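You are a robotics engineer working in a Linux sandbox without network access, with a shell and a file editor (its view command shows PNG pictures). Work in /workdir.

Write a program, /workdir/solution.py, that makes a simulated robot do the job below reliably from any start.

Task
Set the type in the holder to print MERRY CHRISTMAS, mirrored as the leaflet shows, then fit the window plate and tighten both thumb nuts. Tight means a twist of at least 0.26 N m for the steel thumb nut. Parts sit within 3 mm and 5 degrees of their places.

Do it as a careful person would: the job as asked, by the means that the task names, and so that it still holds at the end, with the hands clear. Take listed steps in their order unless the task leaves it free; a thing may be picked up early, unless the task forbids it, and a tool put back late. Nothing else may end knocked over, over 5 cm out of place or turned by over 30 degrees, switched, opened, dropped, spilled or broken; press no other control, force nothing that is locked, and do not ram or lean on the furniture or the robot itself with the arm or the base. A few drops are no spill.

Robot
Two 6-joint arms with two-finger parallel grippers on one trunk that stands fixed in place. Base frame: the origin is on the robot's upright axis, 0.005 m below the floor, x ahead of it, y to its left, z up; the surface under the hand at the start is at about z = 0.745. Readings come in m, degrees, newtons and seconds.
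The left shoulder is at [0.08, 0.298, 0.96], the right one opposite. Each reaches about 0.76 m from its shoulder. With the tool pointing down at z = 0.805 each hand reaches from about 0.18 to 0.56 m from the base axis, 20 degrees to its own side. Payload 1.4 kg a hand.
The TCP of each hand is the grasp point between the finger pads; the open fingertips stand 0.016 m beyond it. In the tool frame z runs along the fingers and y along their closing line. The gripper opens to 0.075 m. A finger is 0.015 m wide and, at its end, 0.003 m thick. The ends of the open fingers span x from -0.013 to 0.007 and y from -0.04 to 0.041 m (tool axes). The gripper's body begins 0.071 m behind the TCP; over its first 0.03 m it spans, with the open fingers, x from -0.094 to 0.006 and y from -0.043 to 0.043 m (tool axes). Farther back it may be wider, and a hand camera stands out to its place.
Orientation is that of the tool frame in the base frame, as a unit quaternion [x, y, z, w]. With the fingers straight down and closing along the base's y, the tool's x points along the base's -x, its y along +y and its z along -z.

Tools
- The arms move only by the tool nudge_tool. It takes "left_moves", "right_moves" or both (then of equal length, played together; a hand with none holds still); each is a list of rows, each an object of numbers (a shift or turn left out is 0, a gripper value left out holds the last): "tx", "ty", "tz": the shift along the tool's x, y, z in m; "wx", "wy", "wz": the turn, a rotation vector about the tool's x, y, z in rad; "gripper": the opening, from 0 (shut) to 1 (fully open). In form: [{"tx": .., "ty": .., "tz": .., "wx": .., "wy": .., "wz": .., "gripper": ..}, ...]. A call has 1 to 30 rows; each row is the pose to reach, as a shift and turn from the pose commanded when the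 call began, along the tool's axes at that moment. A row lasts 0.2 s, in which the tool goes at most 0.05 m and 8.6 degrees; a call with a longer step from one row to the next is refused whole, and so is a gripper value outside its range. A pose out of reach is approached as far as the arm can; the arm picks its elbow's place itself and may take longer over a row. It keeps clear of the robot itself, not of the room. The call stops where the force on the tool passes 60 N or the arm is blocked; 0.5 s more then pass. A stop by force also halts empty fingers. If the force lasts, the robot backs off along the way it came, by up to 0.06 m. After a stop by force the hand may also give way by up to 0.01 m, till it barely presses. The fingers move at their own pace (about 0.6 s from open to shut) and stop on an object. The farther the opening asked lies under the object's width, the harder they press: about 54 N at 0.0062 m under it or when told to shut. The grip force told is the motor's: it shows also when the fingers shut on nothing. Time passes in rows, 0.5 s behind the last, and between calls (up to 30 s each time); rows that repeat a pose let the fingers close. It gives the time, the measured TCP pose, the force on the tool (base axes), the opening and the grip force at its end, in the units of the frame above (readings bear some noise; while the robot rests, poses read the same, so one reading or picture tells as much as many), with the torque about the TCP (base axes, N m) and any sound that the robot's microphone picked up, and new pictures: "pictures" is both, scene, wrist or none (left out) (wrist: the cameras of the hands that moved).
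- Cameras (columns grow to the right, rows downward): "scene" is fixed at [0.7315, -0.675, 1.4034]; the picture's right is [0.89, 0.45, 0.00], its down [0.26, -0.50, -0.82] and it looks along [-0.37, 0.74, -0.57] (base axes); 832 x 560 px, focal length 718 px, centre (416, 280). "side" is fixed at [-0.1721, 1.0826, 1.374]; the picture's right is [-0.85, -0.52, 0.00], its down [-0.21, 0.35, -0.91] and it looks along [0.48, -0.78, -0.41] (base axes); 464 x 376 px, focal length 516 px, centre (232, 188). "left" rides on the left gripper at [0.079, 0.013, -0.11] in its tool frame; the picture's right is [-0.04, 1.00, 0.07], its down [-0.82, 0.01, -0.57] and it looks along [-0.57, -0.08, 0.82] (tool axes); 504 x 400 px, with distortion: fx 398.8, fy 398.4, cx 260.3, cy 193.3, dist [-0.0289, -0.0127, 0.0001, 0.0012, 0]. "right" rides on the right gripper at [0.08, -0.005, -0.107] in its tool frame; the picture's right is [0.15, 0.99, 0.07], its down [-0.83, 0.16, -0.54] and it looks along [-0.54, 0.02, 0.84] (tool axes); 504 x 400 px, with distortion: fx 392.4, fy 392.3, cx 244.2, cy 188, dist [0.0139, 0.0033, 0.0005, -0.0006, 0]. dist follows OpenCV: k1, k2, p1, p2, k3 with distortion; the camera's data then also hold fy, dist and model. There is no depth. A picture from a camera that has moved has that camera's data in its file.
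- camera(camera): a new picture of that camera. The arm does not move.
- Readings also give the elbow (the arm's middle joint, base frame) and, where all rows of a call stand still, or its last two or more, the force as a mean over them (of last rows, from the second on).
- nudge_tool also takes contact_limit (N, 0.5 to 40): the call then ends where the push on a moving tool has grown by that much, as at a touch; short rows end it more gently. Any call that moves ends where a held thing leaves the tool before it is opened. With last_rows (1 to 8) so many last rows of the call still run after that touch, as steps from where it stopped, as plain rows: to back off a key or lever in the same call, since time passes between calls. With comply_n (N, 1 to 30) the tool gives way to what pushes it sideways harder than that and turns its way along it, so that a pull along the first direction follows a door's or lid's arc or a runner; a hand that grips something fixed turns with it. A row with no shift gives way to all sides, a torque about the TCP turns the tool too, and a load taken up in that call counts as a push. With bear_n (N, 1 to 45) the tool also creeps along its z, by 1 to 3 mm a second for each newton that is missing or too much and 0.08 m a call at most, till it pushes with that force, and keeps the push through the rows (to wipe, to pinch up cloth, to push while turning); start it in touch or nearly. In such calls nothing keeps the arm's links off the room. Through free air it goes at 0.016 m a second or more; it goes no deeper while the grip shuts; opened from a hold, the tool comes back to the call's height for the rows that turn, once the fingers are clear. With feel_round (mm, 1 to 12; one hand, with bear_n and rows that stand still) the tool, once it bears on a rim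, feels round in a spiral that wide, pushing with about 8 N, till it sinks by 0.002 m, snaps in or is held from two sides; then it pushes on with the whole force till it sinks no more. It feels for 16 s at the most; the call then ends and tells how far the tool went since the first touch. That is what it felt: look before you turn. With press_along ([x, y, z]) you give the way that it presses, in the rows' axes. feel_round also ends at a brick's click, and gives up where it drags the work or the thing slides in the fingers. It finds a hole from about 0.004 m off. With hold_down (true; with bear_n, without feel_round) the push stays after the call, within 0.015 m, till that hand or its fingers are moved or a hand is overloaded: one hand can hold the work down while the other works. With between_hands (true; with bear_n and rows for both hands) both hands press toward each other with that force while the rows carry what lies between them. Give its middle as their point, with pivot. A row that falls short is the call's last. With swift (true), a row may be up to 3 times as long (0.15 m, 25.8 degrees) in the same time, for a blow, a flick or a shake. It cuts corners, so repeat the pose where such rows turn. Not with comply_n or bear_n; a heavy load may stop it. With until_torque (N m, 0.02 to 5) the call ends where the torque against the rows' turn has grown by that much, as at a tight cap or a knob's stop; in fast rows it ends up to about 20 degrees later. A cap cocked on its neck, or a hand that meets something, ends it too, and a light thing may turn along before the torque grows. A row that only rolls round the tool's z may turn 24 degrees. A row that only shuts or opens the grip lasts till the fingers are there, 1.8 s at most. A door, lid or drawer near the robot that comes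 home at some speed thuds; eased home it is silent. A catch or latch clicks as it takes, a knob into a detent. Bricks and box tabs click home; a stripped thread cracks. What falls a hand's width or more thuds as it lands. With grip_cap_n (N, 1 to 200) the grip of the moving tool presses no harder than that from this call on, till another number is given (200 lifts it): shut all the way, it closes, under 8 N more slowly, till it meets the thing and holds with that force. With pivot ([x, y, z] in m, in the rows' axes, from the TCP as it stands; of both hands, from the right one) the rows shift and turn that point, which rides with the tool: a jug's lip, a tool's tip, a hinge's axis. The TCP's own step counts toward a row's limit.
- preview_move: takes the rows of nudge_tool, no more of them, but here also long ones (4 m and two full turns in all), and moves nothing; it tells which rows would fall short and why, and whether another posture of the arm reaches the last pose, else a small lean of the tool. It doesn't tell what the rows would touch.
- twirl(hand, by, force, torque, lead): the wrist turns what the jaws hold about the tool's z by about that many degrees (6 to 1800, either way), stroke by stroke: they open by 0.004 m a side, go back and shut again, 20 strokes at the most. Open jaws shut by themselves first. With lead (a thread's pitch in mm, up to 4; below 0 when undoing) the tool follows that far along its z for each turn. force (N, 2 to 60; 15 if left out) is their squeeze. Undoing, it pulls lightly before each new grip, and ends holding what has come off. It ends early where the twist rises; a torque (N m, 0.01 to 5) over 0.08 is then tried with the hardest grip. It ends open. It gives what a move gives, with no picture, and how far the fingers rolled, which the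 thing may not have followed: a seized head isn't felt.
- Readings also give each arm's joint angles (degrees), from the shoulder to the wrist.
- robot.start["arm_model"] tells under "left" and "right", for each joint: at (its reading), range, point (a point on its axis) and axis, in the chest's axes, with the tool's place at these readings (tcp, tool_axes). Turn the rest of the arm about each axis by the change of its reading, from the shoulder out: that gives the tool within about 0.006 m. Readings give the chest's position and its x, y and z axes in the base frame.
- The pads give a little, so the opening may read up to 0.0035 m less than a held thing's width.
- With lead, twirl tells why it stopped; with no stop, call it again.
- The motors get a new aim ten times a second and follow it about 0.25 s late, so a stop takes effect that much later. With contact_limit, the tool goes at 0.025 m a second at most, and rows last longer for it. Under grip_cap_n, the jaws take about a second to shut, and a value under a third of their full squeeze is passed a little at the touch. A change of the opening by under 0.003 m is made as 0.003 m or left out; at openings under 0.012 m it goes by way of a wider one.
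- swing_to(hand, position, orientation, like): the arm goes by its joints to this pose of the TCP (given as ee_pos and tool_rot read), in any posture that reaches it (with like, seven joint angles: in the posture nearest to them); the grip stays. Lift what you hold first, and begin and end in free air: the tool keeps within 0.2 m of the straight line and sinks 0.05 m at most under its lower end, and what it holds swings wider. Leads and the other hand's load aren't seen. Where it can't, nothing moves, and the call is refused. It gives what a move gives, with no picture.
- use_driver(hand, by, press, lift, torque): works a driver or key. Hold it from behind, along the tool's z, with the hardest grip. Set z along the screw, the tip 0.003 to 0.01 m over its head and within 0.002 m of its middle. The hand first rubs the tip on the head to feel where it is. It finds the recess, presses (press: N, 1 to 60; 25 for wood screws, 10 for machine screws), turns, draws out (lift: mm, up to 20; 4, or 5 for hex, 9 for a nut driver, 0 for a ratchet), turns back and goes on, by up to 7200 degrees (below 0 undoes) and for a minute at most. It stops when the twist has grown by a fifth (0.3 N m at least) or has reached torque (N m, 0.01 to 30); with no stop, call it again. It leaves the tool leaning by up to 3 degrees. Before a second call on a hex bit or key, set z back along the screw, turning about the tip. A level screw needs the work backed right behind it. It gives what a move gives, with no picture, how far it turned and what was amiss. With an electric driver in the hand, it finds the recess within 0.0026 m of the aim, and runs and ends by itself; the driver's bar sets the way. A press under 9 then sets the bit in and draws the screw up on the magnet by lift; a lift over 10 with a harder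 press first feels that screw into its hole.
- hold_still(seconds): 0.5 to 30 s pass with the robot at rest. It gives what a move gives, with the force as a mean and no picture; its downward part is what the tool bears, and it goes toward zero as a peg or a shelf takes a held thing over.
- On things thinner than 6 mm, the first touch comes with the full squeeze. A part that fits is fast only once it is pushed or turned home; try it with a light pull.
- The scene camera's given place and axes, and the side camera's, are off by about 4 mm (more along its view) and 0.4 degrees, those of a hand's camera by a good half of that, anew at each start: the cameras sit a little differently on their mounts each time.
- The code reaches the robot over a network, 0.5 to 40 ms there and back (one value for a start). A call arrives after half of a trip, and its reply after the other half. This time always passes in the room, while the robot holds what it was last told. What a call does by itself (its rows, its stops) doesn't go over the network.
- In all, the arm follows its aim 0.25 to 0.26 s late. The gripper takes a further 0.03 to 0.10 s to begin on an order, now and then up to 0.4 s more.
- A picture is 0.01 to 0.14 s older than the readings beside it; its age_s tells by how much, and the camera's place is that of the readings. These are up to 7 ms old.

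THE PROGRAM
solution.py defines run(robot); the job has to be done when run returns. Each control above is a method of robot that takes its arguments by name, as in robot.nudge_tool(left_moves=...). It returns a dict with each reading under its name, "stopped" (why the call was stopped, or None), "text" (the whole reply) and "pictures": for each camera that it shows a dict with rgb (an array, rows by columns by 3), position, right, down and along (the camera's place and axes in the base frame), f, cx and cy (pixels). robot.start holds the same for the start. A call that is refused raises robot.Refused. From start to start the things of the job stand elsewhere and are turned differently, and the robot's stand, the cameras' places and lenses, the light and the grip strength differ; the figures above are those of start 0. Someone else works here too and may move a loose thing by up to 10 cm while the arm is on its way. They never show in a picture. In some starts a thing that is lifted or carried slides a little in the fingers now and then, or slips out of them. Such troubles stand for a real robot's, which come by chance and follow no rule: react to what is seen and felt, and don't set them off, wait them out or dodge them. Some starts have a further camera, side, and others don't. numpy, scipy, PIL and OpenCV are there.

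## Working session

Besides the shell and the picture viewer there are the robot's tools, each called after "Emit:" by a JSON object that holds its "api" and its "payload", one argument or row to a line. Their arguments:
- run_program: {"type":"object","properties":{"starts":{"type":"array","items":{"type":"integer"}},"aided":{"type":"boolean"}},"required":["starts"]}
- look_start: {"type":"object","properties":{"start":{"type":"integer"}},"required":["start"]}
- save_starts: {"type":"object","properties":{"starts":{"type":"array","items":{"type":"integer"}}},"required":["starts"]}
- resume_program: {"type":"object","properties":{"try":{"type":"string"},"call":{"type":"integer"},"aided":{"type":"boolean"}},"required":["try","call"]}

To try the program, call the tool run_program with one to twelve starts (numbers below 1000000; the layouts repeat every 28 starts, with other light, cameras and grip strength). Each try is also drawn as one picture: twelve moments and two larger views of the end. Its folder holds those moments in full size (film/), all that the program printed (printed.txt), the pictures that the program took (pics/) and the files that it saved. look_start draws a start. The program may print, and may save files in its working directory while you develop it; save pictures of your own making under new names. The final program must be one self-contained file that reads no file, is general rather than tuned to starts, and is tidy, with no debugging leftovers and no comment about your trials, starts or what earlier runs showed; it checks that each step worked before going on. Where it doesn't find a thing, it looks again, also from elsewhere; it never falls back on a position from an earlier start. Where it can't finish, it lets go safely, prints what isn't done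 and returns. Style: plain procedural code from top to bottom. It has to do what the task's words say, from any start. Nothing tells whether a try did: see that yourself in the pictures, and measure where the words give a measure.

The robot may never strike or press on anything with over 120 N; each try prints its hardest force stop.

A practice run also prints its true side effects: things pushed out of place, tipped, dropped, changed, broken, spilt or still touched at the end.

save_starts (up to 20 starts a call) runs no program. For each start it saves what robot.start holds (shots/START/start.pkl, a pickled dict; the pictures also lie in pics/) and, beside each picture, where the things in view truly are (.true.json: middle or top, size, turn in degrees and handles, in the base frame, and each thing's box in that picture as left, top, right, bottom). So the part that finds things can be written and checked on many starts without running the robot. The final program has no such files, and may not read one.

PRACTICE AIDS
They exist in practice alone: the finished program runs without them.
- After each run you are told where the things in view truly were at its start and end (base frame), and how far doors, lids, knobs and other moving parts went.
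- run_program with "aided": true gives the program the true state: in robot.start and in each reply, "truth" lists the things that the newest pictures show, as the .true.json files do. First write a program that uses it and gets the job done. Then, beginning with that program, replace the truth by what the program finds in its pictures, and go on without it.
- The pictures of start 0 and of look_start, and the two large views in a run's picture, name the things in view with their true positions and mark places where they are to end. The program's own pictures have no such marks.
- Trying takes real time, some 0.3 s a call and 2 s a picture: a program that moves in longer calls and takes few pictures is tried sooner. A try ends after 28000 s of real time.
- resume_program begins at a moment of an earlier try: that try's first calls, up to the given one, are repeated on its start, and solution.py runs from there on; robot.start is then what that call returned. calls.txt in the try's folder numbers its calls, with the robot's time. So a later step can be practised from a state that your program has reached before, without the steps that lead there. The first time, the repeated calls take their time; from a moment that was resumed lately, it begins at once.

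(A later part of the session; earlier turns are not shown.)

```bash
cd /workdir && cat src/e_shapes.py src/i_plan.py src/j_handle.py
```

```text
# ---------------------------------------------------------------- the parts' shapes, in 260ths of the holder's length

UP = (0, 0, 1)
HOLDER_HEIGHT, POCKET_DEPTH, STUD_X, STUD_HEIGHT = 19.5, 6.5, 115, 18.5
POCKET_ENDS, POCKET_Y, BLOCK_WIDTH = (61.8, 79.3), (21, -21), 17
PLATE_THICKNESS, NUT_RADIUS, NUT_HEIGHT, FACE_HEIGHT = 4, 13, 10, 28.5

# The mirrored type faces: stroke width, half width and half height of the face, and strokes as x, y, x, y, ...
FACES = {
    "A": (2.1, 9, 6.1, [(-5.1, -7, 0, 7, 5.1, -7), (-3, -2, 3, -2)]),
    "C": (2.2, 9, 9, [(-4.6, 3.4, -2.3, 5.2, 1, 5.4, 3.4, 4.2, 4.6, 1.4, 4.6, -1.4, 3.4, -4.2, 1, -5.4, -2.3, -5.2,
                       -4.6, -3.4)]),
    "E": (2.6, 5.4, 6.7, [(-6, 5.8, 6, 5.8), (-6, -5.8, 6, -5.8), (4, -6, 4, 6), (-3.7, 0, 4, 0)]),
    "H": (2.5, 9, 6.2, [(-4, -7, -4, 7), (4, -7, 4, 7), (-4, 0.2, 4, 0.2)]),
    "I": (2.9, 9, 7.1, [(0, -7, 0, 7)]),
    "M": (1.5, 9, 7, [(-3.7, -7, -3.7, 7), (3.7, -7, 3.7, 7), (-3.4, 7, 0, -6.3, 3.4, 7)]),
    "R": (2.3, 9, 6.2, [(4.1, -7, 4.1, 7), (4, 5.4, -1.8, 5.5, -4.3, 3.7, -4.3, 1.3, -2, -0.6, 4, -0.4),
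                        (-1.3, -0.8, -5.2, -7)]),
    "S": (2.4, 9, 9, [(-4, 4.5, -1.3, 6, 2, 5.8, 4.1, 4, 3.6, 1.4, -4, -0.9, -4.7, -4, -2.1, -5.8, 2.3, -5.7, 4.5, -3.9)]),
    "T": (2.8, 5.8, 7, [(-6, 6.1, 6, 6.1), (0, -7, 0, 6)]),
    "Y": (2.5, 9, 6.8, [(-4.9, 7, 0, -1, 4.9, 7), (0, -1, 0, -7)]),
    "*": (1.2, 9, 9, [(0, 0, 0, 6.9), (-2, 6.05, 0, 4.15, 2, 6.05)]),
}


def holder_shape(unit):
    """Origin in the middle of the top face, y toward the short pocket."""
    edges = [edge_loop(rectangle(130, 42), 0, 4), edge_loop(rectangle(130, 42), -HOLDER_HEIGHT, 8)]
    for half_length, y in zip(POCKET_ENDS, POCKET_Y):
        edges += [edge_loop(rectangle(half_length, 13.2, y)[::-1], 0, 4, UP),
                  edge_loop(rectangle(half_length, 13.2, y), -POCKET_DEPTH, 6, UP)]
    boxes = [box(130, 42, -HOLDER_HEIGHT, -POCKET_DEPTH), box(130, 7.8, -HOLDER_HEIGHT, 0)]
    for side in (1, -1):
        boxes += [box(130, 3.9, -HOLDER_HEIGHT, 0, 0, side * 38.1), box(25.35, 42, -HOLDER_HEIGHT, 0, side * 104.65),
                  box(34.1, 21, -HOLDER_HEIGHT, 0, side * 95.9, 21), box(3, 3, -1, STUD_HEIGHT, side * STUD_X)]
    return shape_of(edges, boxes, unit)


def plate_shape(unit):
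    """Origin in the middle of the lower face, y toward the short window."""
    side = [(97.5, -40), (97.5, -17), (134, -17), (134, 17), (97.5, 17), (97.5, 40)]
    edges = [edge_loop(circle(3.5, 10, x), PLATE_THICKNESS, 3) for x in (STUD_X, -STUD_X)]
    for z, step in ((PLATE_THICKNESS, 4), (0, 8)):
        edges += [edge_loop(corners, z, step) for corners in
                  (side + [(-x, -y) for x, y in side], rectangle(81.5, 10.7, -21), rectangle(64, 10.7, 21))]
    parts = [(81.5, 10.3, 0, 0)]
    for s in (1, -1):
        parts += [(97.5, 4.15, 0, s * 35.85), (8, 40, s * 89.5, 0), (16.75, 20, s * 80.75, 20), (26.25, 17, s * 107.75, 0)]
    return shape_of(edges, [box(a, b, 0, PLATE_THICKNESS, x, y) for a, b, x, y in parts], unit)


def nut_shape(unit):
    """Origin in the middle of the lower face."""
    edges = [edge_loop(circle(NUT_RADIUS, 40), NUT_HEIGHT, 9), edge_loop(circle(3, 14)[::-1], NUT_HEIGHT, 9, UP)]
    return shape_of(edges, [box(NUT_RADIUS * np.cos(a), NUT_RADIUS * np.sin(a), 0, NUT_HEIGHT)
                            for a in np.array([22, 45, 68]) * DEG], unit)


@functools.cache
def ink(sign):
    """A type face as seen from above: 20 x 20 units, ten pixels to the unit, rows along its y."""
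    width, half_width, half_height, strokes = FACES[sign]
    image = np.zeros((201, 201), np.uint8)
    for stroke, angle in itertools.product(strokes, np.arange(6 if sign == "*" else 1) * 60 * DEG):
        corners = np.reshape(stroke, (-1, 2)) @ spin(2, angle)[:2, :2]
        cv2.polylines(image, [np.int32(corners * 10 + 100.5)], False, 1, round(width * 10 - 0.5))
    away = np.abs(np.arange(-100, 101)) / 10
    return image * (away <= half_width) * (away[:, None] <= half_height)


@functools.cache
def block_shape(unit, sign=None):
    """Origin in the middle of the foot's sole, y toward the letter's head."""
    edges = [edge_loop(rectangle(8.5, 12.5), z, 2.5) for z in (0, 5.7)] + [edge_loop(rectangle(8.25, 9.3), 27.8, 1.5)]
    for y in (1, -1):
        edges.append(edge_line((-8.5, 9.4 * y, 5.7), (8.5, 9.4 * y, 5.7), 2.5))
        for x in (8.5, -8.5):
            edges += [edge_line((x, 9.4 * y, 6.5), (x, 9.4 * y, 26.5), 2), edge_line((x, 12.5 * y, 0), (x, 12.5 * y, 5.7), 2)]
    for outline in cv2.findContours(ink(sign), cv2.RETR_LIST, cv2.CHAIN_APPROX_NONE)[0] if sign else ():
        edges.append(edge_loop((outline[::15, 0] / 10 - 10).tolist(), FACE_HEIGHT, 9, UP))
    return shape_of(edges, [box(8.5, 12.5, 0, 5.7), box(8.5, 9.4, 0, 27.8)], unit)


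def battens_shape(unit):
    """The two battens under the plate, in its frame."""
    return shape_of([np.zeros((0, 9))], [box(9, 50, -10, 0, x) for x in (86, -86)], unit)


def thing_of(kind, pose, sign=None):
    unit = world["unit"]
    shape = block_shape(unit, sign) if kind == "block" else \
        {"holder": holder_shape, "plate": plate_shape, "battens": battens_shape, "nut": nut_shape}[kind](unit)
    return {"kind": kind, "sign": sign, "shape": shape, "pose": pose}


def middle_of(thing):
    return apply(thing["pose"], thing["shape"]["middle"])


def top_edges(thing):
    edges = thing["shape"]["edges"]
    return edges[edges[:, 2] > edges[:, 2].max() - 0.0012]


def whole_shape(thing):
    """A thing's edges and boxes; the holder's go together with those of what sits in it."""
    edges, boxes = [thing["shape"]["edges"]], [thing["shape"]["boxes"]]
    for other in seated_things() if thing["kind"] == "holder" else ():
        seat = other["seat"]
        edges.append((top_edges(other).reshape(-1, 3) @ seat[:3, :3].T).reshape(-1, 9) + np.r_[seat[:3, 3], np.zeros(6)])
        boxes.append(np.sort(apply(seat, other["shape"]["boxes"]), axis=1))
    return dict(thing["shape"], edges=np.vstack(edges), boxes=np.vstack(boxes))


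def covers_for(thing):
    """The other things that may hide a part of this one."""
    others = [other for other in world["things"] if other is not thing and not ("seat" in other and thing["kind"] == "holder")]
    return [(other["shape"]["boxes"], other["pose"]) for other in others
            if norm(middle_of(other) - middle_of(thing)) < thing["shape"]["radius"] + other["shape"]["radius"] + 0.07]


def off_mat(points):
    """How far points lie outside the mat's outline (below 0: inside)."""
    return (np.abs(apply(inv(world["mat"]), points))[..., :2] - world["mat size"]).max(-1)


def floor_at(points):
    return np.where(off_mat(points) < 0, MAT_TOP, TABLE_TOP)


def resting(shape, axes, place, floor):
    """The pose with these axes whose middle is over the place and whose lowest corner is on the floor."""
    x, y, _ = place - axes[:3, :3] @ shape["middle"]
    return pose_of((x, y, floor - (shape["corners"] @ axes[2, :3]).min()), axes[:3, :3])


# ---------------------------------------------------------------- choosing grips and places

def leaflet_room(points):
    """How far points are from the leaflet, which leans away behind the mat."""
    along, across, up = np.moveaxis(apply(inv(world["mat"]), points), -1, 0)
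    before = (world["mat size"][1] + 0.008 - across) * np.sin(60 * DEG) + (up + 0.008) * np.cos(60 * DEG)
    return np.max([before, world["leaflet"][0] + 0.01 - along, along - world["leaflet"][1] + 0.01], axis=0)


def clearance(points, ignored=()):
    """How near (up to 0.02 m) the points come to the leaflet or to a thing that is not ignored."""
    room, points = min(leaflet_room(points).min(), 0.02), points[points[:, 2] < MAT_TOP + 0.07]
    for thing in world["things"]:
        near = points[norm(points - middle_of(thing), axis=1) < thing["shape"]["radius"] + 0.02]
        if len(near) and not any(thing is other for other in ignored):
            room = min(room, box_distances(near, thing).min())
    return room


def hand_room(hand, pose, width, ignored=()):
    """The hand's clearance at a pose. The fingers' ends may come down to the floor, the rest of it nearly."""
    points = hand_places(hand, pose, width)
    upper = points[norm(points - apply(pose, TIP), axis=1) > 0.06]
    height = (upper[:, 2] - floor_at(upper)).min()
    return min(clearance(points, ignored), height + 0.006) if height > -0.002 else -1


def strain(hand, poses):
    """How awkward tool poses are for the arm: 0 when easy, infinite when out of reach or too near the robot."""
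    q, room = readings_for(hand, poses, 1)
    cost = np.maximum(1 - room / (15 * DEG), 0) + np.maximum(-q[..., 2] - 40 * DEG, 0) + (q[..., 5] / (150 * DEG)) ** 2
    body = body_room(hand, q)
    free = (room > 1.5 * DEG) & (body > 0.012) & (poses[..., 1, 3] * SIDE[hand] > -0.2)
    return np.where(free, cost + np.maximum(1 - body / 0.04, 0), np.inf)


def grip_pose(point, closing, pitch, twist=0.0):
    """The tool pose that closes along a direction with the fingers' ends 4 mm beyond a point."""
    ahead = np.cross(closing, UP)
    ahead = ahead / norm(ahead)
    return pose_of(point, np.c_[ahead, closing, np.cross(ahead, closing)]) @ tool_pose((0, 0, 0), twist, pitch) \
        @ shift(0, 0, 0.004 - TIP[2])


def is_lying(block):
    return block["pose"][2, 2] < 0.7


def carrying_grips(thing):
    """Ways to take a block or nut: tool pose, the thing's width between the pads, and a cost.

    The last few lean as far as the camera lets them and stop short, for things at the very end of the reach."""
    pose, unit, grips = thing["pose"], world["unit"], []
    leans = [(pitch * DEG, 0) for pitch in (*range(-30, 51, 5), 53, 56)] + [(56 * DEG, 0.003), (56 * DEG, 0.006)]
    if thing["kind"] == "nut":
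        ways = [(spin(2, yaw * DEG)[:3, 1], 0, 2 * NUT_RADIUS) for yaw in range(0, 360, 6)]
    else:
        ways = [(side * pose[:3, axis], twist * DEG, width + 13 * abs(np.sin(twist * DEG)))
                for axis, width in ((0, 17), (1, 24 if is_lying(thing) else 18.8)) if abs(pose[2, axis]) < 0.6
                for side in (1, -1) for twist in range(-48, 49, 12)]
        ways += [(side * pose[:3, 2], twist * DEG, 33) for side in (1, -1) for twist in range(-42, 43, 12) if is_lying(thing)]
    for pitch, short in leans:
        if thing["kind"] == "nut":
            point = pose[:3, 3] + [0, 0, 0.0055 + 0.004 * abs(np.sin(pitch))]
        else:
            point = apply(pose, (0, 0, 16 * unit)) + [0, 0, 0.002 + short * (not is_lying(thing))]
        for closing, twist, width in ways:
            grips.append((shift(*short * np.cross(UP, closing)) @ grip_pose(point, closing, pitch, twist), width * unit,
                          0.7 * abs(pitch) + 6 * abs(twist) + 3 * abs(closing[2]) + 500 * short))
    return grips


def setting_grips(block):
    """Grips on the upper part of a block's front and back; the fingers lean so that they flare alike to both sides."""
    pose, unit = block["pose"], world["unit"]
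    return [(pose @ grip_pose((-side * 0.0013, 0, 24.5 * unit), (0, side, 0), pitch * DEG), 18.8 * unit, abs(pitch - 20) / 8)
            for side in (1, -1) for pitch in (20, 15, 25)]


def squared(hold):
    """How a block sits in the hand once the pads have centred it and turned it parallel to themselves."""
    axis = np.abs(hold[1, :3]).argmax()
    normal = hold[:3, axis] * np.sign(hold[1, axis])
    hinge = np.cross(normal, (0, 1, 0))
    axes = turn(hinge * np.arccos(min(normal[1], 1)) / (norm(hinge) + 1e-9)) @ hold[:3, :3]
    middle = np.array([0, 0, 14 * world["unit"]])
    return pose_of(apply(hold, middle) * [1, 0, 1] - axes @ middle, axes)


def failures_at(pose):
    """How often a grip like this one has failed."""
    return sum(norm((failed - pose)[:3, 3]) < 0.02 and norm((failed - pose)[:3, :3]) < 0.3 for failed in world["failed"])


def reachable_grips(grips, hands):
    """Those of the grips that a hand can get to, the best first: cost, hand, tool pose and width."""
    options = []
    for hand in hands if grips else ():
        for (pose, width, cost), awkward in zip(grips, strain(hand, np.array([one[0] for one in grips]))):
            if np.isfinite(awkward):
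                options.append((cost + awkward + 2 * failures_at(pose), hand, pose, width))
    return sorted(options, key=lambda option: option[0])


def plan_move(thing, grips, goals, costs=0.0, hands=HANDS, ignored=()):
    """The best of the grips with which a hand can bring the thing to one of the goal poses, or None."""
    best, ignored, effort = {"cost": np.inf}, [thing, *ignored], 0
    for cost, hand, pose, width in reachable_grips(grips, hands) if len(goals) else ():
        if cost >= best["cost"] or effort > 40:
            break
        room = hand_room(hand, pose, width + GAPE, ignored)
        cost += max(0.008 - room, 0) * 500
        if room < -0.002 or cost >= best["cost"]:
            continue
        hold = inv(pose) @ thing["pose"]
        tools = goals @ inv(squared(hold) if thing["kind"] == "block" else hold)
        total, effort = cost + costs + strain(hand, tools), effort + 1
        total[lowest(hand, tools, width + GAPE) < floor_at(goals[:, :3, 3]) - 0.003] = np.inf
        for k in np.argsort(total)[:60]:
            if total[k] < best["cost"] and hand_room(hand, tools[k], width + GAPE, ignored + seated_things()) > 0.004:
                best = {"hand": hand, "grip": inv(hold), "width": width, "cost": total[k], "goal": goals[k]}
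    return best if "goal" in best else None


def free_spots(thing, count=10):
    """Level places with room around them, in easy reach of a hand, and a cost for each."""
    grid = level_grid((0.26, -0.5), (0.52, 0.501), 0, 0.02).reshape(-1, 3)
    grid[:, 2] = floor_at(grid)
    across = apply(inv(world["mat"]), grid)[:, 1]
    grid = grid[(np.abs(off_mat(grid)) > 0.026) & (across > -world["mat size"][1] - 0.17) & in_work_area(grid)]
    others = [other for other in world["things"] + world["reserved"] if other is not thing]
    room = np.min([box_distances(grid + [0, 0, 0.008], other) for other in others], axis=0)
    spots, costs = [], []
    for hand in HANDS:
        radius = norm((grid - SHOULDER[hand])[:, :2], axis=1)
        cost = np.maximum(0.07 - room, 0) * 60 + np.maximum(np.abs(radius - 0.33) - 0.07, 0) * 8 + 100 * (room < 0.035)
        for _ in range(count):
            spots.append(grid[cost.argmin()])
            costs.append(cost.min())
            cost[norm(grid - spots[-1], axis=1) < 0.05] = np.inf
    return np.array(spots), np.array(costs)


def spot_poses(thing, attitude):
    """Poses of a thing on the free spots, in an attitude that is turned any way about the upright; and their costs."""
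    spots, costs = free_spots(thing)
    turned = [resting(thing["shape"], spin(2, yaw * DEG) @ attitude, np.zeros(3), 0) for yaw in range(0, 360, 20)]
    return (shift(*spots.T)[:, None] @ np.array(turned)).reshape(-1, 4, 4), np.repeat(costs, len(turned))


def handy_poses(thing, attitude, grips):
    """Those poses on free spots at which a hand can use its one of the grips; and their costs."""
    poses, costs = spot_poses(thing, attitude)
    ease = np.full(len(poses), np.inf)
    for hand, (pose, width, _) in grips:
        tools = poses @ inv(thing["pose"]) @ pose
        for k, cost in enumerate(strain(hand, tools)):
            if cost < ease[k] and hand_room(hand, tools[k], width + GAPE, [thing]) > 0.006:
                ease[k] = cost
    costs = costs + 2 * ease
    return poses[costs < 50], costs[costs < 50]


# ---------------------------------------------------------------- taking and putting down

def refit(view, thing, spread, reach, axes=np.eye(3), turns=(np.eye(4),)):
    """Find a thing in one view near where it should be. Gives its merit and pose."""
    shape, pose, covers = whole_shape(thing), thing["pose"], covers_for(thing)
    sparse = dict(shape, edges=shape["edges"][::1 + len(shape["edges"]) // 400])
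    line = middle_of(thing) - view["pose"][:3, 3]
    across = np.cross(line, view["pose"][:3, 1])
    plane = np.array([across, np.cross(line, across), line])
    shifts, trials = square_shifts(reach, 0.001) @ (plane / norm(plane, axis=1)[:, None]), []
    if thing["kind"] == "nut":
        spread = (*spread[:2], 0.0002, 0.01, 0.01, 0.01)
    for start in shift(*middle_of(thing)) @ turns @ shift(*-middle_of(thing)) @ pose:
        start = shift(*shifts[merits([view], sparse, start, shifts, covers).argmax()]) @ start
        found = fit([view], shape, start, spread, (4, 2.5, 1.5), covers, axes, pose)[0]
        trials.append((merit([view], shape, found, covers), found))
    return max(trials, key=lambda trial: trial[0])


def glide(hand, goal, pace=0.008, width=None):
    """Move in a straight line, by so much in a row."""
    start = tool(hand)
    step = offset(goal, start)
    rows = 2 + int(norm(step * np.repeat((1, 0.12), 3)) / pace)
    shares = np.sin(np.linspace(0, np.pi / 2, rows + 1)[1:]) ** 1.5
    path = readings_for(hand, np.array([displaced(start, step * share) for share in shares]))[0]
    return follow(hand, np.clip(path, *JOINT_RANGE), width)


def above(pose, height):
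    return shift(0, 0, height) @ pose


def held_pose(hand):
    return tool(hand) @ arms[hand]["hold"]


def see_held(hand):
    """Measure how the held thing sits in the hand. Gives the view, or None if the thing is not made out."""
    arm, thing, pose = arms[hand], arms[hand]["held"], tool(hand)
    if not thing:
        return None
    view, thing["pose"] = look(hand), held_pose(hand)
    scale = {"block": 8, "nut": 0, "plate": 2}[thing["kind"]] * DEG
    for angles in ((0, -1, 1), (0, -2, 2, -3.5, 3.5)):
        turns = [pose_of(np.zeros(3), turn(pose[:3, 1] * angle * scale)) for angle in angles]
        score, found = refit(view, thing, (0.003, 0.002, 0.003, 0.02, 0.1 * angles[-1], 0.02), 0.01, pose[:3, :3], turns)
        if score > 0.42:
            break
    dbg("  held", score, offset(inv(pose) @ found, arm["hold"]) / np.repeat((MM, DEG), 3))
    if score < (0.25 if thing["kind"] == "plate" else 0.33):
        return None
    thing["pose"], arm["hold"] = found, inv(pose) @ found
    return view


def relocate(thing, pose):
    """Note a thing's new pose; what sits in the holder goes with it."""
    thing["pose"] = pose
    for other in seated_things() if thing is world["holder"] else ():
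        other["pose"] = pose @ other["seat"]


def confirm(view, thing, reach=0.01, level=False):
    """Tell whether the view shows a resting thing about where it should be, and note where exactly.

    level: its height and tilt are known already."""
    small = thing["kind"] in ("block", "nut")
    spread = np.array((0.003, 0.003, 0.002, 0.02, 0.02, 0.1) if small else (0.005, 0.005, 0.001, 0.005, 0.005, 0.05))
    spread[2:5] *= 0.01 if level else 1
    score, pose = refit(view, thing, spread, reach, turns=spin(2, np.array([0, -1, 1]) * (8 if small else 2) * DEG))
    dbg("  confirm", thing["kind"], score, offset(pose, thing["pose"]) / np.repeat((MM, DEG), 3))
    seen = score > (0.38 if small else 0.3)
    if seen:
        relocate(thing, pose)
    return seen


def close_on(thing, plan, force=25):
    """Grip a thing as planned, after a last look at it. Tells whether that worked; if not, the hand is clear again."""
    hand, arm = plan["hand"], arms[plan["hand"]]
    travel(hand, above(thing["pose"] @ plan["grip"], 0.04), FULL_OPENING)
    if not confirm(look(hand), thing):
        return False
    pose = thing["pose"] @ plan["grip"]
    glide(hand, above(pose, 0.024), width=plan["width"] + GAPE)
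    glide(hand, pose)
    steer(hand, pose, (0.001, 0.0014, 2 * DEG, 1.5 * DEG), tries=2, touching=thing["kind"] == "plate")
    hold = inv(tool(hand)) @ thing["pose"]
    arm["hold"] = squared(hold) if thing["kind"] == "block" else hold
    width = grip(hand, 0, force)
    dbg("  gripped", width / MM, plan["width"] / MM)
    if 0.3 * plan["width"] < width < plan["width"] + 0.002:
        return True
    world["failed"].append(pose)
    let_go(hand, max(GAPE, plan["width"] + GAPE - width))
    return False


def let_go(hand, gape=GAPE):
    pose, arms[hand]["held"] = tool(hand), None
    grip(hand, arms[hand]["width"] + gape)
    glide(hand, above(pose, 0.045), 0.012)


def take(thing, plan):
    """Pick a thing up as planned. Tells whether the hand then holds it."""
    hand = plan["hand"]
    dbg("TAKE", thing["kind"], thing["sign"], middle_of(thing) / MM, hand, plan["cost"], "to", plan["goal"][:3, 3] / MM, "lean", np.arccos(-(thing["pose"] @ plan["grip"])[2, 2].clip(-1, 1)) / DEG)
    work_with(hand)
    if not close_on(thing, plan, 200 if thing["kind"] == "plate" else 25):
        return False
    arms[hand]["held"] = thing
    glide(hand, above(tool(hand), 0.045), 0.012)
    if not arms[hand]["held"]:
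        world["failed"].append(thing["pose"] @ plan["grip"])
    return bool(arms[hand]["held"])


def carry(hand, goal):
    """Carry the held thing to a pose in the air. Tells whether it is still in the hand."""
    thing = arms[hand]["held"]
    if thing:
        travel(hand, goal @ inv(arms[hand]["hold"]))
        thing["pose"] = held_pose(hand)
    return bool(arms[hand]["held"])


def put_down(hand, goal):
    """Set the held thing down. Tells whether it is then seen there."""
    thing = arms[hand]["held"]
    if not carry(hand, above(goal, 0.03)):
        return False
    see_held(hand)
    glide(hand, above(goal, -0.001) @ inv(arms[hand]["hold"]), 0.006)
    let_go(hand)
    if goal[2, 2] > 0.9:
        foot = apply(goal, thing["shape"]["corners"])[:, 2].min()
        goal = shift(*goal[:2, 3], foot) @ spin(2, heading(goal))
    thing["pose"] = goal
    return confirm(look(hand), thing)


def over_holder(hand):
    """The held thing's pose in the holder's frame."""
    return inv(world["holder"]["pose"]) @ held_pose(hand)


def tool_for(hand, seat):
    """The tool pose that gives the held thing this pose in the holder's frame."""
    return world["holder"]["pose"] @ seat @ inv(arms[hand]["hold"])


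def line_up(hand, seat, slack, point=(0, 0, 0), **options):
    """Steer the held thing to a pose in the holder's frame; the slack holds for a point of the thing."""
    return steer(hand, tool_for(hand, seat), slack, apply(arms[hand]["hold"], point), **options)


def sinks(hand, seat, point=(0, 0, 0)):
    """Lower the held thing gently to a pose in the holder's frame. Tells whether its point gets that low."""
    glide(hand, tool_for(hand, seat), 0.003)
    miss = apply(over_holder(hand), point) - apply(seat, point)
    dbg("  sinks", miss / MM)
    return miss[2] < 0.0023 and bool(arms[hand]["held"])


def rise_to(hand, height, point=(0, 0, 0)):
    """Lift the held thing straight up till its point is so high above the holder."""
    glide(hand, above(tool(hand), height - apply(over_holder(hand), point)[2]), 0.006)
```

```bash
cd /workdir && cat src/k_arrange.py src/m_plate.py dev/logwrap.py dev/ed.py dev/g.sh dev/lib.py
```

```text
# ---------------------------------------------------------------- bringing things within easy reach

def ready_poses(thing):
    """Poses on free spots from which a thing can go straight to its place in the holder, and their costs."""
    if thing["kind"] == "plate":
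        return plate_stages(thing)
    if thing["kind"] == "nut":
        return handy_poses(thing, np.eye(4), [(hand, upright_grips(thing)[0]) for hand in HANDS if not nut_of(hand)])
    return handy_poses(thing, np.eye(4), zip(HANDS, setting_grips(thing)[::3]))


def plan_ready(thing, ignored=()):
    """A move that makes a thing ready. A lying block is stood up by the wrist, or first laid where that can be done."""
    if thing["kind"] == "plate":
        return plan_move(thing, bar_grips(thing) + corner_grips(thing), *ready_poses(thing), ignored=[*ignored, *things_of("battens")])
    grips, (goals, costs) = carrying_grips(thing), ready_poses(thing)
    if thing["kind"] == "nut" or not is_lying(thing):
        return plan_move(thing, grips, goals, costs, ignored=ignored)
    alignment = np.array([-pose[:3, 2] @ thing["pose"][:3, 2] for pose, _, _ in grips])
    axis, corners = np.abs(thing["pose"][2, :2]).argmin(), thing["shape"]["corners"]
    angles = np.array([0, 1, -1, 2, -2]) * (11, 8)[axis] * DEG
    tilts = [above(tilt, -apply(tilt, corners)[:, 2].min()) for tilt in spin(axis, angles)]
    plan = plan_move(thing, [one for one, along in zip(grips, alignment) if along > 0.4 and one[2] < 2.5],
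                     np.vstack([goals @ tilt for tilt in tilts]), (costs + 3 * np.abs(angles)[:, None]).ravel(), ignored=ignored)
    steep = min((one for one, along in zip(grips, alignment) if along > 0.62), key=lambda one: one[2], default=grips[0])
    flat = pose_of(np.zeros(3), np.round(spin(2, -heading(thing["pose"][:, 2:]))[:3, :3] @ thing["pose"][:3, :3]))
    flat = spin(1, 8 * DEG * (axis == 0)) @ flat
    return plan or plan_move(thing, grips, *handy_poses(thing, flat, [(hand, steep) for hand in HANDS]), ignored=ignored)


def shunt(thing, plan):
    """Move a thing to a free spot and make sure how it lies afterwards."""
    there = take(thing, plan) and put_down(plan["hand"], plan["goal"])
    if not there or thing["kind"] == "block" and not thing["sign"] and not is_lying(thing):
        find_again(thing)
    mark("shunted")


def make_ready(things):
    """Do one move toward making one of the things ready, if need be by taking away what hems it in."""
    for thing in things:
        plan = plan_ready(thing)
        if plan:
            shunt(thing, plan)
            return True
    for thing in things:
        others = [other for other in loose_things(("block", "nut", "plate")) if other is not thing]
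        plan = plan_ready(thing, others)
        if plan:
            points = hand_places(plan["hand"], thing["pose"] @ plan["grip"], plan["width"] + GAPE)
            for other in others:
                plan = box_distances(points, other).min() < 0.006 and plan_ready(other)
                if plan:
                    shunt(other, plan)
                    return True
    return False


def stud_place(side, height):
    return np.array([side * STUD_X, 0, height]) * world["unit"]


def holder_goal():
    """A pose of the holder, wholly on the mat or wholly before it, at which upright hands reach all of it."""
    mat, edge = world["mat"], -world["mat size"][1]
    poses = []
    for across, floor in ((edge + 0.04, MAT_TOP), (edge - 0.066, TABLE_TOP)):
        pose = mat @ shift(0, across, floor - MAT_TOP + HOLDER_HEIGHT * world["unit"])
        poses.append(pose @ shift(-pose[1, 3] / pose[1, 0]))
    on_mat, before = poses
    return shift(max(0.4 - on_mat[0, 3], 0)) @ on_mat if on_mat[0, 3] < 0.43 else shift(min(0.39 - before[0, 3], 0)) @ before


def holder_way(goal):
    """Poses of the holder, two centimetres apart, from where it is to the goal."""
    start = world["holder"]["pose"]
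    step = offset(goal, start)
    return [displaced(start, step * share) for share in np.linspace(0, 1, 3 + int(norm(step[:3]) / 0.02))]


def slide_holder(goal):
    """Take the holder by its studs, one in each hand, and walk it to the goal just above the mat."""
    holder, plans = world["holder"], []
    for hand in HANDS:
        stud = apply(holder["pose"], stud_place(-SIDE[hand], 11))
        grips = [(grip_pose(stud, spin(2, yaw * DEG)[:3, 1], pitch * DEG), 0.012, pitch * DEG)
                 for yaw in range(-60, 61, 15) for pitch in range(0, 56, 5)]
        plans.append(plan_move(holder, grips, goal[None], hands=[hand]))
    if not all(plans):
        raise Unfinished("the holder is out of reach")
    work_with(HANDS[0])
    holding = [plan["hand"] for plan in plans if close_on(holder, plan, 20)]
    if len(holding) == 2:
        carrying = {hand: inv(holder["pose"]) @ tool(hand) for hand in HANDS}
        height = max(holder["pose"][2, 3], goal[2, 3]) + 0.012
        for pose in [above(pose, height - pose[2, 3]) for pose in holder_way(goal)] + [goal]:
            if all(arms[hand]["width"] > 0.002 for hand in HANDS):
                for hand in HANDS:
                    glide(hand, pose @ carrying[hand], 0.015)
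                relocate(holder, pose)
    for hand in holding:
        let_go(hand)


def see_holder():
    """Look at the whole holder from above and note where it is. Gives the view."""
    holder = world["holder"]
    hand = max(HANDS, key=lambda hand: norm(offset(rest_pose(hand), tool(hand))[:3]))
    for reach in (0.12, 0.2, 0):
        for view in close_views(apply(holder["pose"], holder["shape"]["corners"]), 1, hand):
            score, pose, _ = fit_holder(view, whole_shape(holder), holder["pose"], covers_for(holder))
            if score > 0.45:
                covers = [(thing["shape"]["boxes"], pose @ thing["seat"]) for thing in seated_things()] + covers_for(holder)
                relocate(holder, fit([view], holder["shape"], pose, np.repeat((0.001, 0.002), 3), (2.5, 1.5), covers)[0])
                return view
        if reach:
            place = holder["pose"][:2, 3]
            views = views_of_area(np.maximum(place - reach, (0.2, -0.5)), place + reach)[:5]
            poses = holder["pose"] @ spin(2, np.arange(-45, 46, 1.5) * DEG)
            shape = whole_shape(holder)
            relocate(holder, search_outline(views, dict(shape, edges=shape["edges"][::4]), poses, reach, 0.002)[0][1])
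    raise Unfinished("the holder was lost from sight")


def bring_holder_near():
    """Clear a way for the holder and move it to where the hands can work on it."""
    holder, goal = world["holder"], holder_goal()
    for _ in range(30):
        if np.all(np.abs(offset(goal, holder["pose"])) < (0.025, 0.035, 0.005, 2.5 * DEG, 2.5 * DEG, 10 * DEG)):
            world["reserved"] = []
            return
        world["reserved"] = [dict(holder, pose=pose) for pose in holder_way(goal)[1:]]
        in_way = [thing for thing in loose_things() if min(
            box_distances(apply(thing["pose"], thing["shape"]["corners"]), one).min() for one in world["reserved"]) < 0.014]
        dbg("IN WAY", [thing["sign"] for thing in in_way], goal[:3, 3])
        if not in_way:
            slide_holder(goal)
            see_holder()
            mark("slid")
        elif not make_ready(in_way):
            break
    raise Unfinished("the holder could not be brought within reach")


# ---------------------------------------------------------------- fitting the plate

def edge_grip(plate, x, y, closing, pitch, width, depth=0.0005):
    """A grip on two upright edges of the plate, with the fingers' ends so far below its lower face."""
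    unit, height = world["unit"], 0.004 * np.cos(pitch) + 0.006 * abs(np.sin(pitch))
    return plate["pose"] @ grip_pose((x * unit, y * unit, height - depth), closing, pitch), width * unit, abs(pitch)


def tab_grips(plate, end):
    """Grips across a tab, with the camera beyond its end."""
    return [edge_grip(plate, end * STUD_X, 0, (0, -end, 0), pitch * DEG, 34, 0.003) for pitch in (-8, 10, 20, 30)]


def bar_grips(plate):
    """Grips on the middle bar, a little toward the camera so that it sees where a window ends."""
    return [edge_grip(plate, -12 * side, 0, (0, side, 0), pitch * DEG, 20.6)
            for pitch in (10, 20, 0, 30, 40, -10, -20, -30) for side in (1, -1)]


def corner_grips(plate):
    """Grips on a corner, with one finger in a window."""
    return [edge_grip(plate, end * (window + 97.5) / 2, y, (side, 0, 0), pitch * DEG, 97.5 - window)
            for y, window in ((-24.4, 81.5), (24.4, 64)) for end in (1, -1) for side in (1, -1) for pitch in range(16, 57, 4)]


def plate_room(plate, pose):
    """The plate's clearance at a pose."""
    points = apply(pose, level_grid((-140, -50), (141, 51), 2, 20.0).reshape(-1, 3) * world["unit"])
    return clearance(points, [plate]) if in_work_area(points).all() and points[:, 0].min() > 0.22 else -1


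def over_type():
    """The pose in which the plate is held just above the type."""
    return above(world["holder"]["pose"], 25 * world["unit"])


def plate_stages(plate):
    """Free, level places for the plate, and their costs: low where a hand can take it by its bar to the holder."""
    spots = level_grid((0.3, -0.45), (0.61, 0.451), 0, 0.03).reshape(-1, 3)
    spots[:, 2] = floor_at(spots)
    poses = (shift(*spots.T)[:, None] @ spin(2, heading(world["mat"]) + np.arange(0, 360, 15) * DEG)).reshape(-1, 4, 4)
    core, rim = (off_mat((CORNERS * size * world["unit"]) @ np.swapaxes(poses[:, :3, :3], 1, 2) + poses[:, None, :3, 3])
                 for size in ((60, 25, 0), (140, 50, 0)))
    poses = poses[(core.max(1) < 0) | (rim.min(1) > 0) & (core.min(1) > 0.025)]
    costs = np.full(len(poses), np.inf)
    for hand, (pose, _, cost) in itertools.product(HANDS, bar_grips(plate)[:6]):
        own = inv(plate["pose"]) @ pose
        costs = np.minimum(costs, cost + min(2 * strain(hand, over_type() @ own), 8) + 3 * strain(hand, poses @ own))
    good = [k for k in np.flatnonzero(np.isfinite(costs)) if plate_room(plate, poses[k]) > 0.008]
    return poses[good], costs[good]


def lay_plate(hand):
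    """Hold the plate close over the type, its holes above the studs, and let it slide down. Tells whether it did."""
    carry(hand, above(over_type(), 0.018))
    for height, reach in ((29, 0.01), (26, 0.003), (25, 0.003)):
        view = see_held(hand)
        if not (view and confirm(view, world["holder"], reach)):
            return False
        dbg("  plate over", offset(over_holder(hand), np.eye(4)) / np.repeat((MM, DEG), 3))
        line_up(hand, shift(0, 0, height * world["unit"]), (0.0004, 0.0015, 0.8 * DEG, 0.15 * DEG))
    let_go(hand, 0.005)
    return True


def hole_height(hand):
    """How far above the holder the plate's hole at a hand's side is."""
    return apply(inv(world["holder"]["pose"]) @ world["plate"]["pose"], stud_place(-SIDE[hand], 0))[2]


def ease_plate(hand):
    """Lift the plate's end at the hand's side a little, and lower it again with its hole over the stud."""
    holder, plate, unit, end = world["holder"], world["plate"], world["unit"], -SIDE[hand]
    hole, far_height = stud_place(end, 0), hole_height(OTHER[hand])

    def at(outward, across, up):
        tilt, yaw = np.array([far_height - up * unit, across * MM]) / (2 * hole[0])
        return shift(*hole + [end * outward * MM, across * MM, up * unit]) @ spin(2, yaw) @ spin(1, tilt) @ shift(*-hole)

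    plan = plan_move(plate, tab_grips(plate, end), plate["pose"][None], hands=[hand], ignored=[holder] + seated_things())
    work_with(hand)
    dbg("EASE", hand)
    if plan and close_on(plate, plan):
        arms[hand]["held"] = plate
        for outward, across in ((0.3, 0), (1.8, 0), (0.3, 1.4), (0.3, -1.4), (-1.3, 0), (3.3, 0), (-2.8, 0)):
            rise_to(hand, 23 * unit, hole)
            view = see_held(hand)
            if not (view and confirm(view, holder, 0.006)):
                break
            line_up(hand, at(outward, across, 21.5), (0.0005, 0.0012, 1 * DEG, 0.3 * DEG), hole, tries=4, touching=True)
            if sinks(hand, at(outward, across, 12), hole):
                break
        let_go(hand)


def inspect_plate():
    """Look how the plate lies. Tells whether it is on the holder, be it down or still on top of studs or type."""
    holder, plate = world["holder"], world["plate"]
    plate["pose"] = above(holder["pose"], 0.01)
    view, trials = see_holder(), []
    for up, tilt in ((0, 0), (20, 0), (10, 4.7), (10, -4.7)):
        plate["pose"] = holder["pose"] @ shift(0, 0, up * MM) @ spin(1, tilt * DEG)
        trials.append(refit(view, plate, (0.005, 0.005, 0.0001, 0.001, 0.001, 0.05), 0.008))
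    score, plate["pose"] = max(trials, key=lambda trial: trial[0])
    dbg("  PLATE", np.array([trial[0] for trial in trials]), offset(inv(holder["pose"]) @ plate["pose"], np.eye(4)) / np.repeat((MM, DEG), 3))
    return score > 0.36


def fit_plate():
    """Bring the plate within easy reach and the right way round, and lay it over the type."""
    holder, plate, laid = world["holder"], world["plate"], False
    for count in range(18):
        if laid:
            high = [hand for hand in HANDS if hole_height(hand) > 0.008]
            if not high:
                plate["seat"] = np.eye(4)
                inspect_type()
                true_up_type(0.0026)
                return
            ease_plate(high[count % len(high)])
        else:
            set_type()
            plan = plan_move(plate, bar_grips(plate), over_type()[None], ignored=[holder, *things_of("battens")])
            if not plan and make_ready([plate]):
                continue
            laid = plan and take(plate, plan) and lay_plate(plan["hand"])
            if not laid and plan and set_aside(plan["hand"]):
                inspect_type()
                continue
        laid = laid and inspect_plate()
        mark("plate")
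        if not laid:
            find_again(plate)
            laid = norm(offset(plate["pose"], holder["pose"])[:2]) < 0.03
    raise Unfinished("the plate did not go on")



# ---- development logging
import pickle as _pk, time as _tm, traceback as _tb, builtins as _bi
_LOG=[];_TXT=[];_STATE={}
def dbg(*a):
    with np.printoptions(precision=2,suppress=True,linewidth=200):
        _TXT.append('[%d] '%len(_LOG)+' '.join('%.3g'%x if isinstance(x,(float,np.floating)) else str(x) for x in a))
class _Rec:
    def __init__(s,r): s._r=r;s.start=r.start;s.Refused=r.Refused
    def __getattr__(s,n):
        def f(**k):
            try: r=getattr(s._r,n)(**k)
            except s._r.Refused as e:
                _LOG.append((n,k,str(e)));dbg('REFUSED',n,e);raise
            _LOG.append((n,k,_pack(r)))
            if r.get('stopped'): dbg('STOPPED',r['stopped'])
            odd={a:b for a,b in r.items() if not a.startswith(('left_','right_','chest','left joints allow','right joints allow')) and a not in('stopped','text','pictures','clock','taken','truth')}
            if odd: dbg('SAID',n,odd)
            return r
        return f
def _pack(r):
    d={a:b for a,b in r.items() if a not in('text','pictures')}
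    d['pictures']={k:dict(c,rgb=cv2.imencode('.png',c['rgb'])[1]) for k,c in r.get('pictures',{}).items()}
    return d
def mark(name):
    _STATE[len(_LOG)]=_pk.dumps((arms,{k:v for k,v in world.items() if k not in('robot','views')}));dbg('MARK',name)
_run=run
def run(robot):
    t=_tm.time();c=_tm.process_time()
    try: _run(_Rec(robot))
    except Exception: dbg(_tb.format_exc());_bi.print(_tb.format_exc()[-300:])
    _bi.print('real %.0f cpu %.0f'%(_tm.time()-t,_tm.process_time()-c))
    _pk.dump((_pack(robot.start),_LOG,_STATE),open('log.pkl','wb'));open('dbg.txt','w').write('\n'.join(_TXT)+'\n')
import glob,re
def path(k): return glob.glob(f'/workdir/src/{k}_*.py')[0]
def sub(k,*pairs):
    s=open(path(k)).read()
    for a,b in zip(pairs[::2],pairs[1::2]):
        assert a in s,(k,a);s=s.replace(a,b)
    open(path(k),'w').write(s)
def fn(name,text):
    """replace the function name by text"""
    for p in glob.glob('/workdir/src/*.py'):
        s=open(p).read();m=re.search(r'^def %s\(.*?\n\n\n'%name,s,flags=re.M|re.S)
        if m: open(p,'w').write(s[:m.start()]+(text.strip('\n')+'\n\n\n' if text else '')+s[m.end():]);return
    raise KeyError(name)
#!/bin/bash
# g.sh run from to pattern [width]
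awk -v a=$2 -v b=$3 '{if(match($0,/^\[[0-9]+\]/))n=substr($0,2,RLENGTH-2)+0; if(n>=a&&n<=b)print}' /workdir/runs/$1/dbg.txt | grep -E "$4" | sed -E 's/np.float64//g;s/array//g;s/([1-9][0-9]*\.[0-9])[0-9]+/\1/g;s/([0-9]{3})\.[0-9]*/\1/g;s/(0\.[0-9]{2})[0-9]+/\1/g;s/\[ +/[/g;s/ +\]/]/g' | tr -s ' ' | cut -c1-${5:-160}
import os;os.environ['OMP_NUM_THREADS']=os.environ['OPENBLAS_NUM_THREADS']='1'
import glob,sys,pickle,time
for _f in sorted(glob.glob('/workdir/src/*.py')): exec(compile(open(_f).read(),_f,'exec'))
from plot import panel,grid
from tr import things
np.set_printoptions(precision=2,suppress=True,linewidth=170)
def oldviews(s):
    import gridfit
    M,log=gridfit.load(f'/workdir/runs/007_start{s}/log.pkl');P=pickle.load(open(f'/workdir/dev/P{s}.pkl','rb'));V=[]
    for i,(t,R) in P.items():
        v=view_of(log[i]['pictures'][log[i]['h']],pose_of(t,R));v['hand']=log[i]['h'];v['log']=log[i];V.append(v)
    return V
def draw(view,items,zoom=2,centre=None,half=None,gain=1.3):
    im=view['rgb'];o=np.zeros(2)
    if centre is not None:
        c=project(view,np.array(centre,float)).round();o=c-half;im=cv2.getRectSubPix(im.astype(np.uint8),(2*half+1,2*half+1),tuple(map(float,c)))
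    im=cv2.convertScaleAbs(cv2.resize(im,None,fx=zoom,fy=zoom,interpolation=cv2.INTER_CUBIC).clip(0,255),alpha=gain)[...,::-1].copy()
    for k,(sh,pose,*cov) in enumerate(items):
        e=in_sight(view,sh,pose,*cov)
        for p in (project(view,apply(pose,e[:,:3]))-o+.5)*zoom-.5: cv2.circle(im,tuple((p*16).round().astype(int).tolist()),14,[(0,255,0),(255,0,255),(0,255,255),(255,255,0)][k%4],-1,cv2.LINE_AA,4)
    return im
class Log:
    """replay of a run's log"""
    def __init__(s,run):
        if not os.path.isdir(f'/workdir/runs/{run}'): run=os.path.basename(sorted(glob.glob(f'/workdir/runs/*_start{run}'))[-1])
        s.run=run;s.start,s.calls,s.state=pickle.load(open(f'/workdir/runs/{run}/log.pkl','rb'))
    def pic(s,i):
        (h,p),=s.calls[i][2]['pictures'].items();return h,dict(p,rgb=cv2.imdecode(p['rgb'],1))
    def restore(s,i):
        a,w=pickle.loads(s.state[i]);arms.update(a);world.update(w)
def dbg(*a): print(*['%.3g'%x if isinstance(x,(float,np.floating)) else x for x in a])
def mark(*a): pass
class Stub:
    def __init__(s,L): s.L=L;s.start=dict(L.start,pictures={k:dict(p,rgb=cv2.imdecode(p['rgb'],1)) for k,p in L.start['pictures'].items()})
    def swing_to(s,**k): return s.start
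    hold_still=nudge_tool=swing_to
    def camera(s,camera): return {'pictures':dict([s.L.pic(s.i)])}
def views(L,lo=0,hi=10**9):
    R=world['robot']=Stub(L)
    for i,(n,k,r) in enumerate(L.calls[:hi]):
        if i<lo-12 or isinstance(r,str): continue
        if 'left_ee_pos' in r: take_readings(r)
        if n=='camera' and i>=lo and k['camera'] in HANDS: R.i=i;yield dict(look(k['camera']),i=i)
def truth(s):
    """true things in the calibrated frame (start state)"""
    T=things(s);H=T[0];u=H['size'][0]/260;Z=world['holder']['pose']@inv(shift(*H['centre'][:2],H['foot_top_z'][0]+19.5*u)@spin(2,H['yaw']*DEG))
    for t in T: t['pose']=Z@shift(*t['centre'][:2],t['foot_top_z'][0])@spin(2,t['yaw']*DEG);t['mid']=apply(Z,t['centre'])
    return T[1:]
```

```bash
cd /workdir && cat src/l_type.py; ls runs | tail -20
```

```text
# ---------------------------------------------------------------- setting the type

def slot_seat(slot):
    """A slot's pose in the holder."""
    row, k = slot
    return shift(*np.array([(len(ROWS[row]) // 2 - k) * 17.5, POCKET_Y[row], -POCKET_DEPTH]) * world["unit"])


def set_blocks():
    return {thing["slot"]: thing for thing in seated_things() if thing["kind"] == "block"}


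def off_slot(block):
    """How far along its row a set block is from its place."""
    return (block["seat"] - slot_seat(block["slot"]))[0, 3]


def packed(slot, side):
    """How far from its place a slot's block is when the row is pushed together toward one side (1 or -1)."""
    row, k = slot
    before = k if side > 0 else len(ROWS[row]) - 1 - k
    return side * (POCKET_ENDS[row] - (before + 0.5) * BLOCK_WIDTH) * world["unit"] - slot_seat(slot)[0, 3]


def free_stretch(slot):
    """How far from its place, to either side, a slot's block has room."""
    (row, k), limits = slot, []
    for side in (-1, 1):
        neighbour = set_blocks().get((row, k - side))
        at_end = not 0 <= k - side < len(ROWS[row])
        limits.append(off_slot(neighbour) + side * 0.5 * world["unit"] if neighbour else
                      packed(slot, side) if at_end else side * 0.012)
    return limits


def open_slots():
    """The slots that may be filled next: each row grows from both ends, so that its play is left for the last block."""
    slots = []
    for row, text in enumerate(ROWS):
        empty = [k for k in range(len(text)) if (row, k) not in set_blocks()]
        slots += [(row, k) for k in sorted(set(empty[:1] + empty[-1:])) if k != len(text) // 2 or len(empty) == 1]
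    return slots


def inspect_type():
    """Look how each set block sits. One that does not stand in its pocket counts as loose again."""
    view, holder = see_holder(), world["holder"]
    shifts = square_shifts(0.008, 0.0008) @ holder["pose"][:3, :3].T
    for slot, block in set_blocks().items():
        face = dict(block["shape"], edges=top_edges(block))
        pose = shift(*shifts[merits([view], face, block["pose"], shifts).argmax()]) @ block["pose"]
        pose = fit([view], face, pose, (0.003, 0.003, 0.0001, 0.002, 0.002, 0.1), (2, 1.5), axes=holder["pose"][:3, :3])[0]
        block.update(pose=pose, seat=inv(holder["pose"]) @ pose, merit=merit([view], face, pose))
        seen = block["merit"] > 0.5 or shows_face(view, block)
        if "seat" not in world["plate"] and (not seen or abs((block["seat"] - slot_seat(slot))[1, 3]) > 0.0022):
            dbg("UNSEATED", slot, block["merit"], (block["seat"] - slot_seat(slot))[:3, 3] / MM)
            del block["seat"]
            if not seen:
                find_again(block)
    dbg("  type", *["%s %.1f %.1f %.0f %.2f;" % (b["sign"], off_slot(b) / MM, (b["seat"] - slot_seat(s))[1, 3] / MM, wrap(heading(b["seat"]), np.pi) / DEG, b["merit"]) for s, b in sorted(set_blocks().items())])


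def shift_block(block, along):
    """Ease a set block off the pocket's floor, move it to so far from its place, and square it."""
    holder = world["holder"]
    way = spin(2, np.pi * (block["seat"][0, 0] < 0))
    change = inv(block["seat"]) @ slot_seat(block["slot"]) @ shift(along, 0, 0.0018) @ way
    plan = plan_move(block, setting_grips(block), block["pose"][None], ignored=[holder] + seated_things())
    dbg("SHIFT", block["slot"], off_slot(block) / MM, along / MM)
    if plan:
        hand = plan["hand"]
        work_with(hand)
        if close_on(block, plan):
            goal = block["pose"] @ change @ inv(arms[hand]["hold"])
            steer(hand, goal, (0.0005, 0.0009, 2 * DEG, 1 * DEG), tries=5, touching=True)
            let_go(hand, 0.008)
    inspect_type()


def plan_setting(block, slot):
    holder, ways = world["holder"], spin(2, np.array([0, np.pi] if block["sign"] in "HI*" else [0]))
    if block["pose"][2, 2] > 0.99:
        return plan_move(block, setting_grips(block), holder["pose"] @ slot_seat(slot) @ ways, ignored=seated_things())


def insert(hand, slot, bias):
    """Dip the held block's near edge into the pocket, draw it to the wall and its neighbour, and stand it down.

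    bias: how far to aim off, along and across the row. Tells whether it went in; if not, it is lifted out again."""
    arm, holder, unit, seat = arms[hand], world["holder"], world["unit"], slot_seat(slot)
    block, outward, (low, high) = arm["held"], np.sign(seat[0, 3]), free_stretch(slot)
    way = spin(2, np.pi * (arm["hold"][0, 0] * SIDE[hand] > 0))
    room = min((high - low) / 2, 0.0045)
    entry = (high - room if outward > 0 else low + room) + bias[0]
    final = packed(slot, outward) + 0.0005 * outward if outward else entry

    def at(along, across, up, tilt=9 * DEG):
        leaning = shift(0, -12.5 * unit) @ spin(0, tilt) @ shift(0, 12.5 * unit)
        return seat @ shift(along, across * MM + bias[1], (up + POCKET_DEPTH) * unit) @ leaning @ way

    def go(place, sideways, height, **options):
        line_up(hand, place, (sideways * MM, height * MM, 1.5 * DEG, 0.7 * DEG), **options)

    def see_pocket():
        block["pose"] = held_pose(hand)
        confirm(look(hand), holder, 0.003)
        return (inv(seat) @ over_holder(hand))[:3, 3]

    if norm(offset(over_holder(hand), seat)[:3]) > 0.06:
        carry(hand, holder["pose"] @ at(entry, 2.5, 34))
    view = see_held(hand)
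    if not (view and confirm(view, holder)):
        return False
    go(at(entry, 2.5, 26), room / MM / 4, 1.5, tries=4)
    if sinks(hand, at(entry, 2.5, 17)) and sinks(hand, at(entry, 2.5, 4)):
        see_pocket()
        go(at(entry, 2.5, 3), 1.2, 2, tries=2, touching=True)
        go(at(entry, 2.5, -2.2), 1.5, 0.9, tries=2, touching=True)
        dbg("  dipped", offset(inv(seat) @ over_holder(hand), way) / np.repeat((MM, DEG), 3))
        go(at(final, -1.3, -2.5), 0.8, 1.2, tries=2, touching=True)
        go(at(final, -1.3, -6.5), 0.5, 1, tries=1, touching=True)
        dbg("  down", offset(inv(seat) @ over_holder(hand), way) / np.repeat((MM, DEG), 3))
        glide(hand, tool_for(hand, at(final, 0, -8, 0)), 0.004)
        along, across, up = see_pocket()
        dbg("  SEATED", slot, offset(inv(seat) @ over_holder(hand), way) / np.repeat((MM, DEG), 3))
        if up < 0.003 and arm["held"]:
            block.update(slot=slot, seat=seat @ shift(along) @ way)
            relocate(holder, holder["pose"])
            let_go(hand, 0.008)
            return True
    rise_to(hand, 32 * unit)
    return False


def set_aside(hand):
    """Put down what the hand holds, on a free spot. Tells whether it is then seen there."""
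    thing = arms[hand]["held"]
    if not thing:
        return False
    goals, costs = plate_stages(thing) if thing["kind"] == "plate" else spot_poses(thing, held_pose(hand))
    costs = costs + strain(hand, goals @ inv(arms[hand]["hold"]))
    return put_down(hand, goals[costs.argmin()])


def set_block(block, slot, plan):
    """Take a block to its slot. If it does not go in, it is put aside."""
    hand = plan["hand"]
    if take(block, plan):
        for bias in np.array([(0, 0), (0, -1), (1.2, 1.2), (-1.2, -2)]) * MM:
            if not arms[hand]["held"] or insert(hand, slot, bias):
                break
    lost = "seat" not in block and not set_aside(hand)
    inspect_type()
    if lost:
        find_again(block)
    mark("set")


def make_gap(slot):
    """If a slot's neighbours leave it too little room, push one of them aside. Tells whether it did."""
    (row, k), (low, high) = slot, free_stretch(slot)
    gains = [(side * (packed(block["slot"], side) - off_slot(block)), side, block) for side in (-1, 1)
             for block in [set_blocks().get((row, k - side))] if block]
    gain, side, block = max(gains, key=lambda one: one[0], default=(0, 0, None))
    if high - low < 0.0032 and gain > 0.0009:
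        shift_block(block, packed(block["slot"], side) + side * 0.0005)
        return True
    return False


def true_up_type(slack):
    """Even out the rows till every block is square and within the slack of its place."""
    for _ in range(8):
        errors = {slot: max(abs(off_slot(block)) / slack, abs(wrap(heading(block["seat"]), np.pi)) / (3.5 * DEG))
                  for slot, block in set_blocks().items()}
        if open_slots() or max(errors.values()) < 1:
            return
        block = set_blocks()[max(errors, key=errors.get)]
        shift_block(block, 0.0006 * np.sign(off_slot(block)))


def set_type():
    """Fill both rows."""
    searches = 0
    for _ in range(90):
        if not open_slots():
            true_up_type(0.0021)
        slots = open_slots()
        if not slots:
            return
        bring_holder_near()
        blocks = loose_things(["block"])
        pairs = [(block, (row, k)) for row, k in slots for block in blocks if block["sign"] == ROWS[row][k]]
        plans = [(plan_setting(block, slot), block, slot) for block, slot in pairs]
        plan, block, slot = min((one for one in plans if one[0]), key=lambda one: one[0]["cost"], default=[None] * 3)
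        if plan:
            if not make_gap(slot):
                set_block(block, slot, plan)
        elif not make_ready([block for block, _ in pairs] + [block for block in blocks if not block["sign"]]):
            searches += 1
            if searches > 3:
                break
            find_all_again()
    raise Unfinished("not every block could be found and set")


015_start21
015_start7
016_start21
016_start4
016_start7
017_start4
018_start4
019_start4
020_start4
021_start1
021_start11
021_start16
021_start23
021_start4
021_start6
021_start8
021_start9
022_start4
023_start1
024_start1
```

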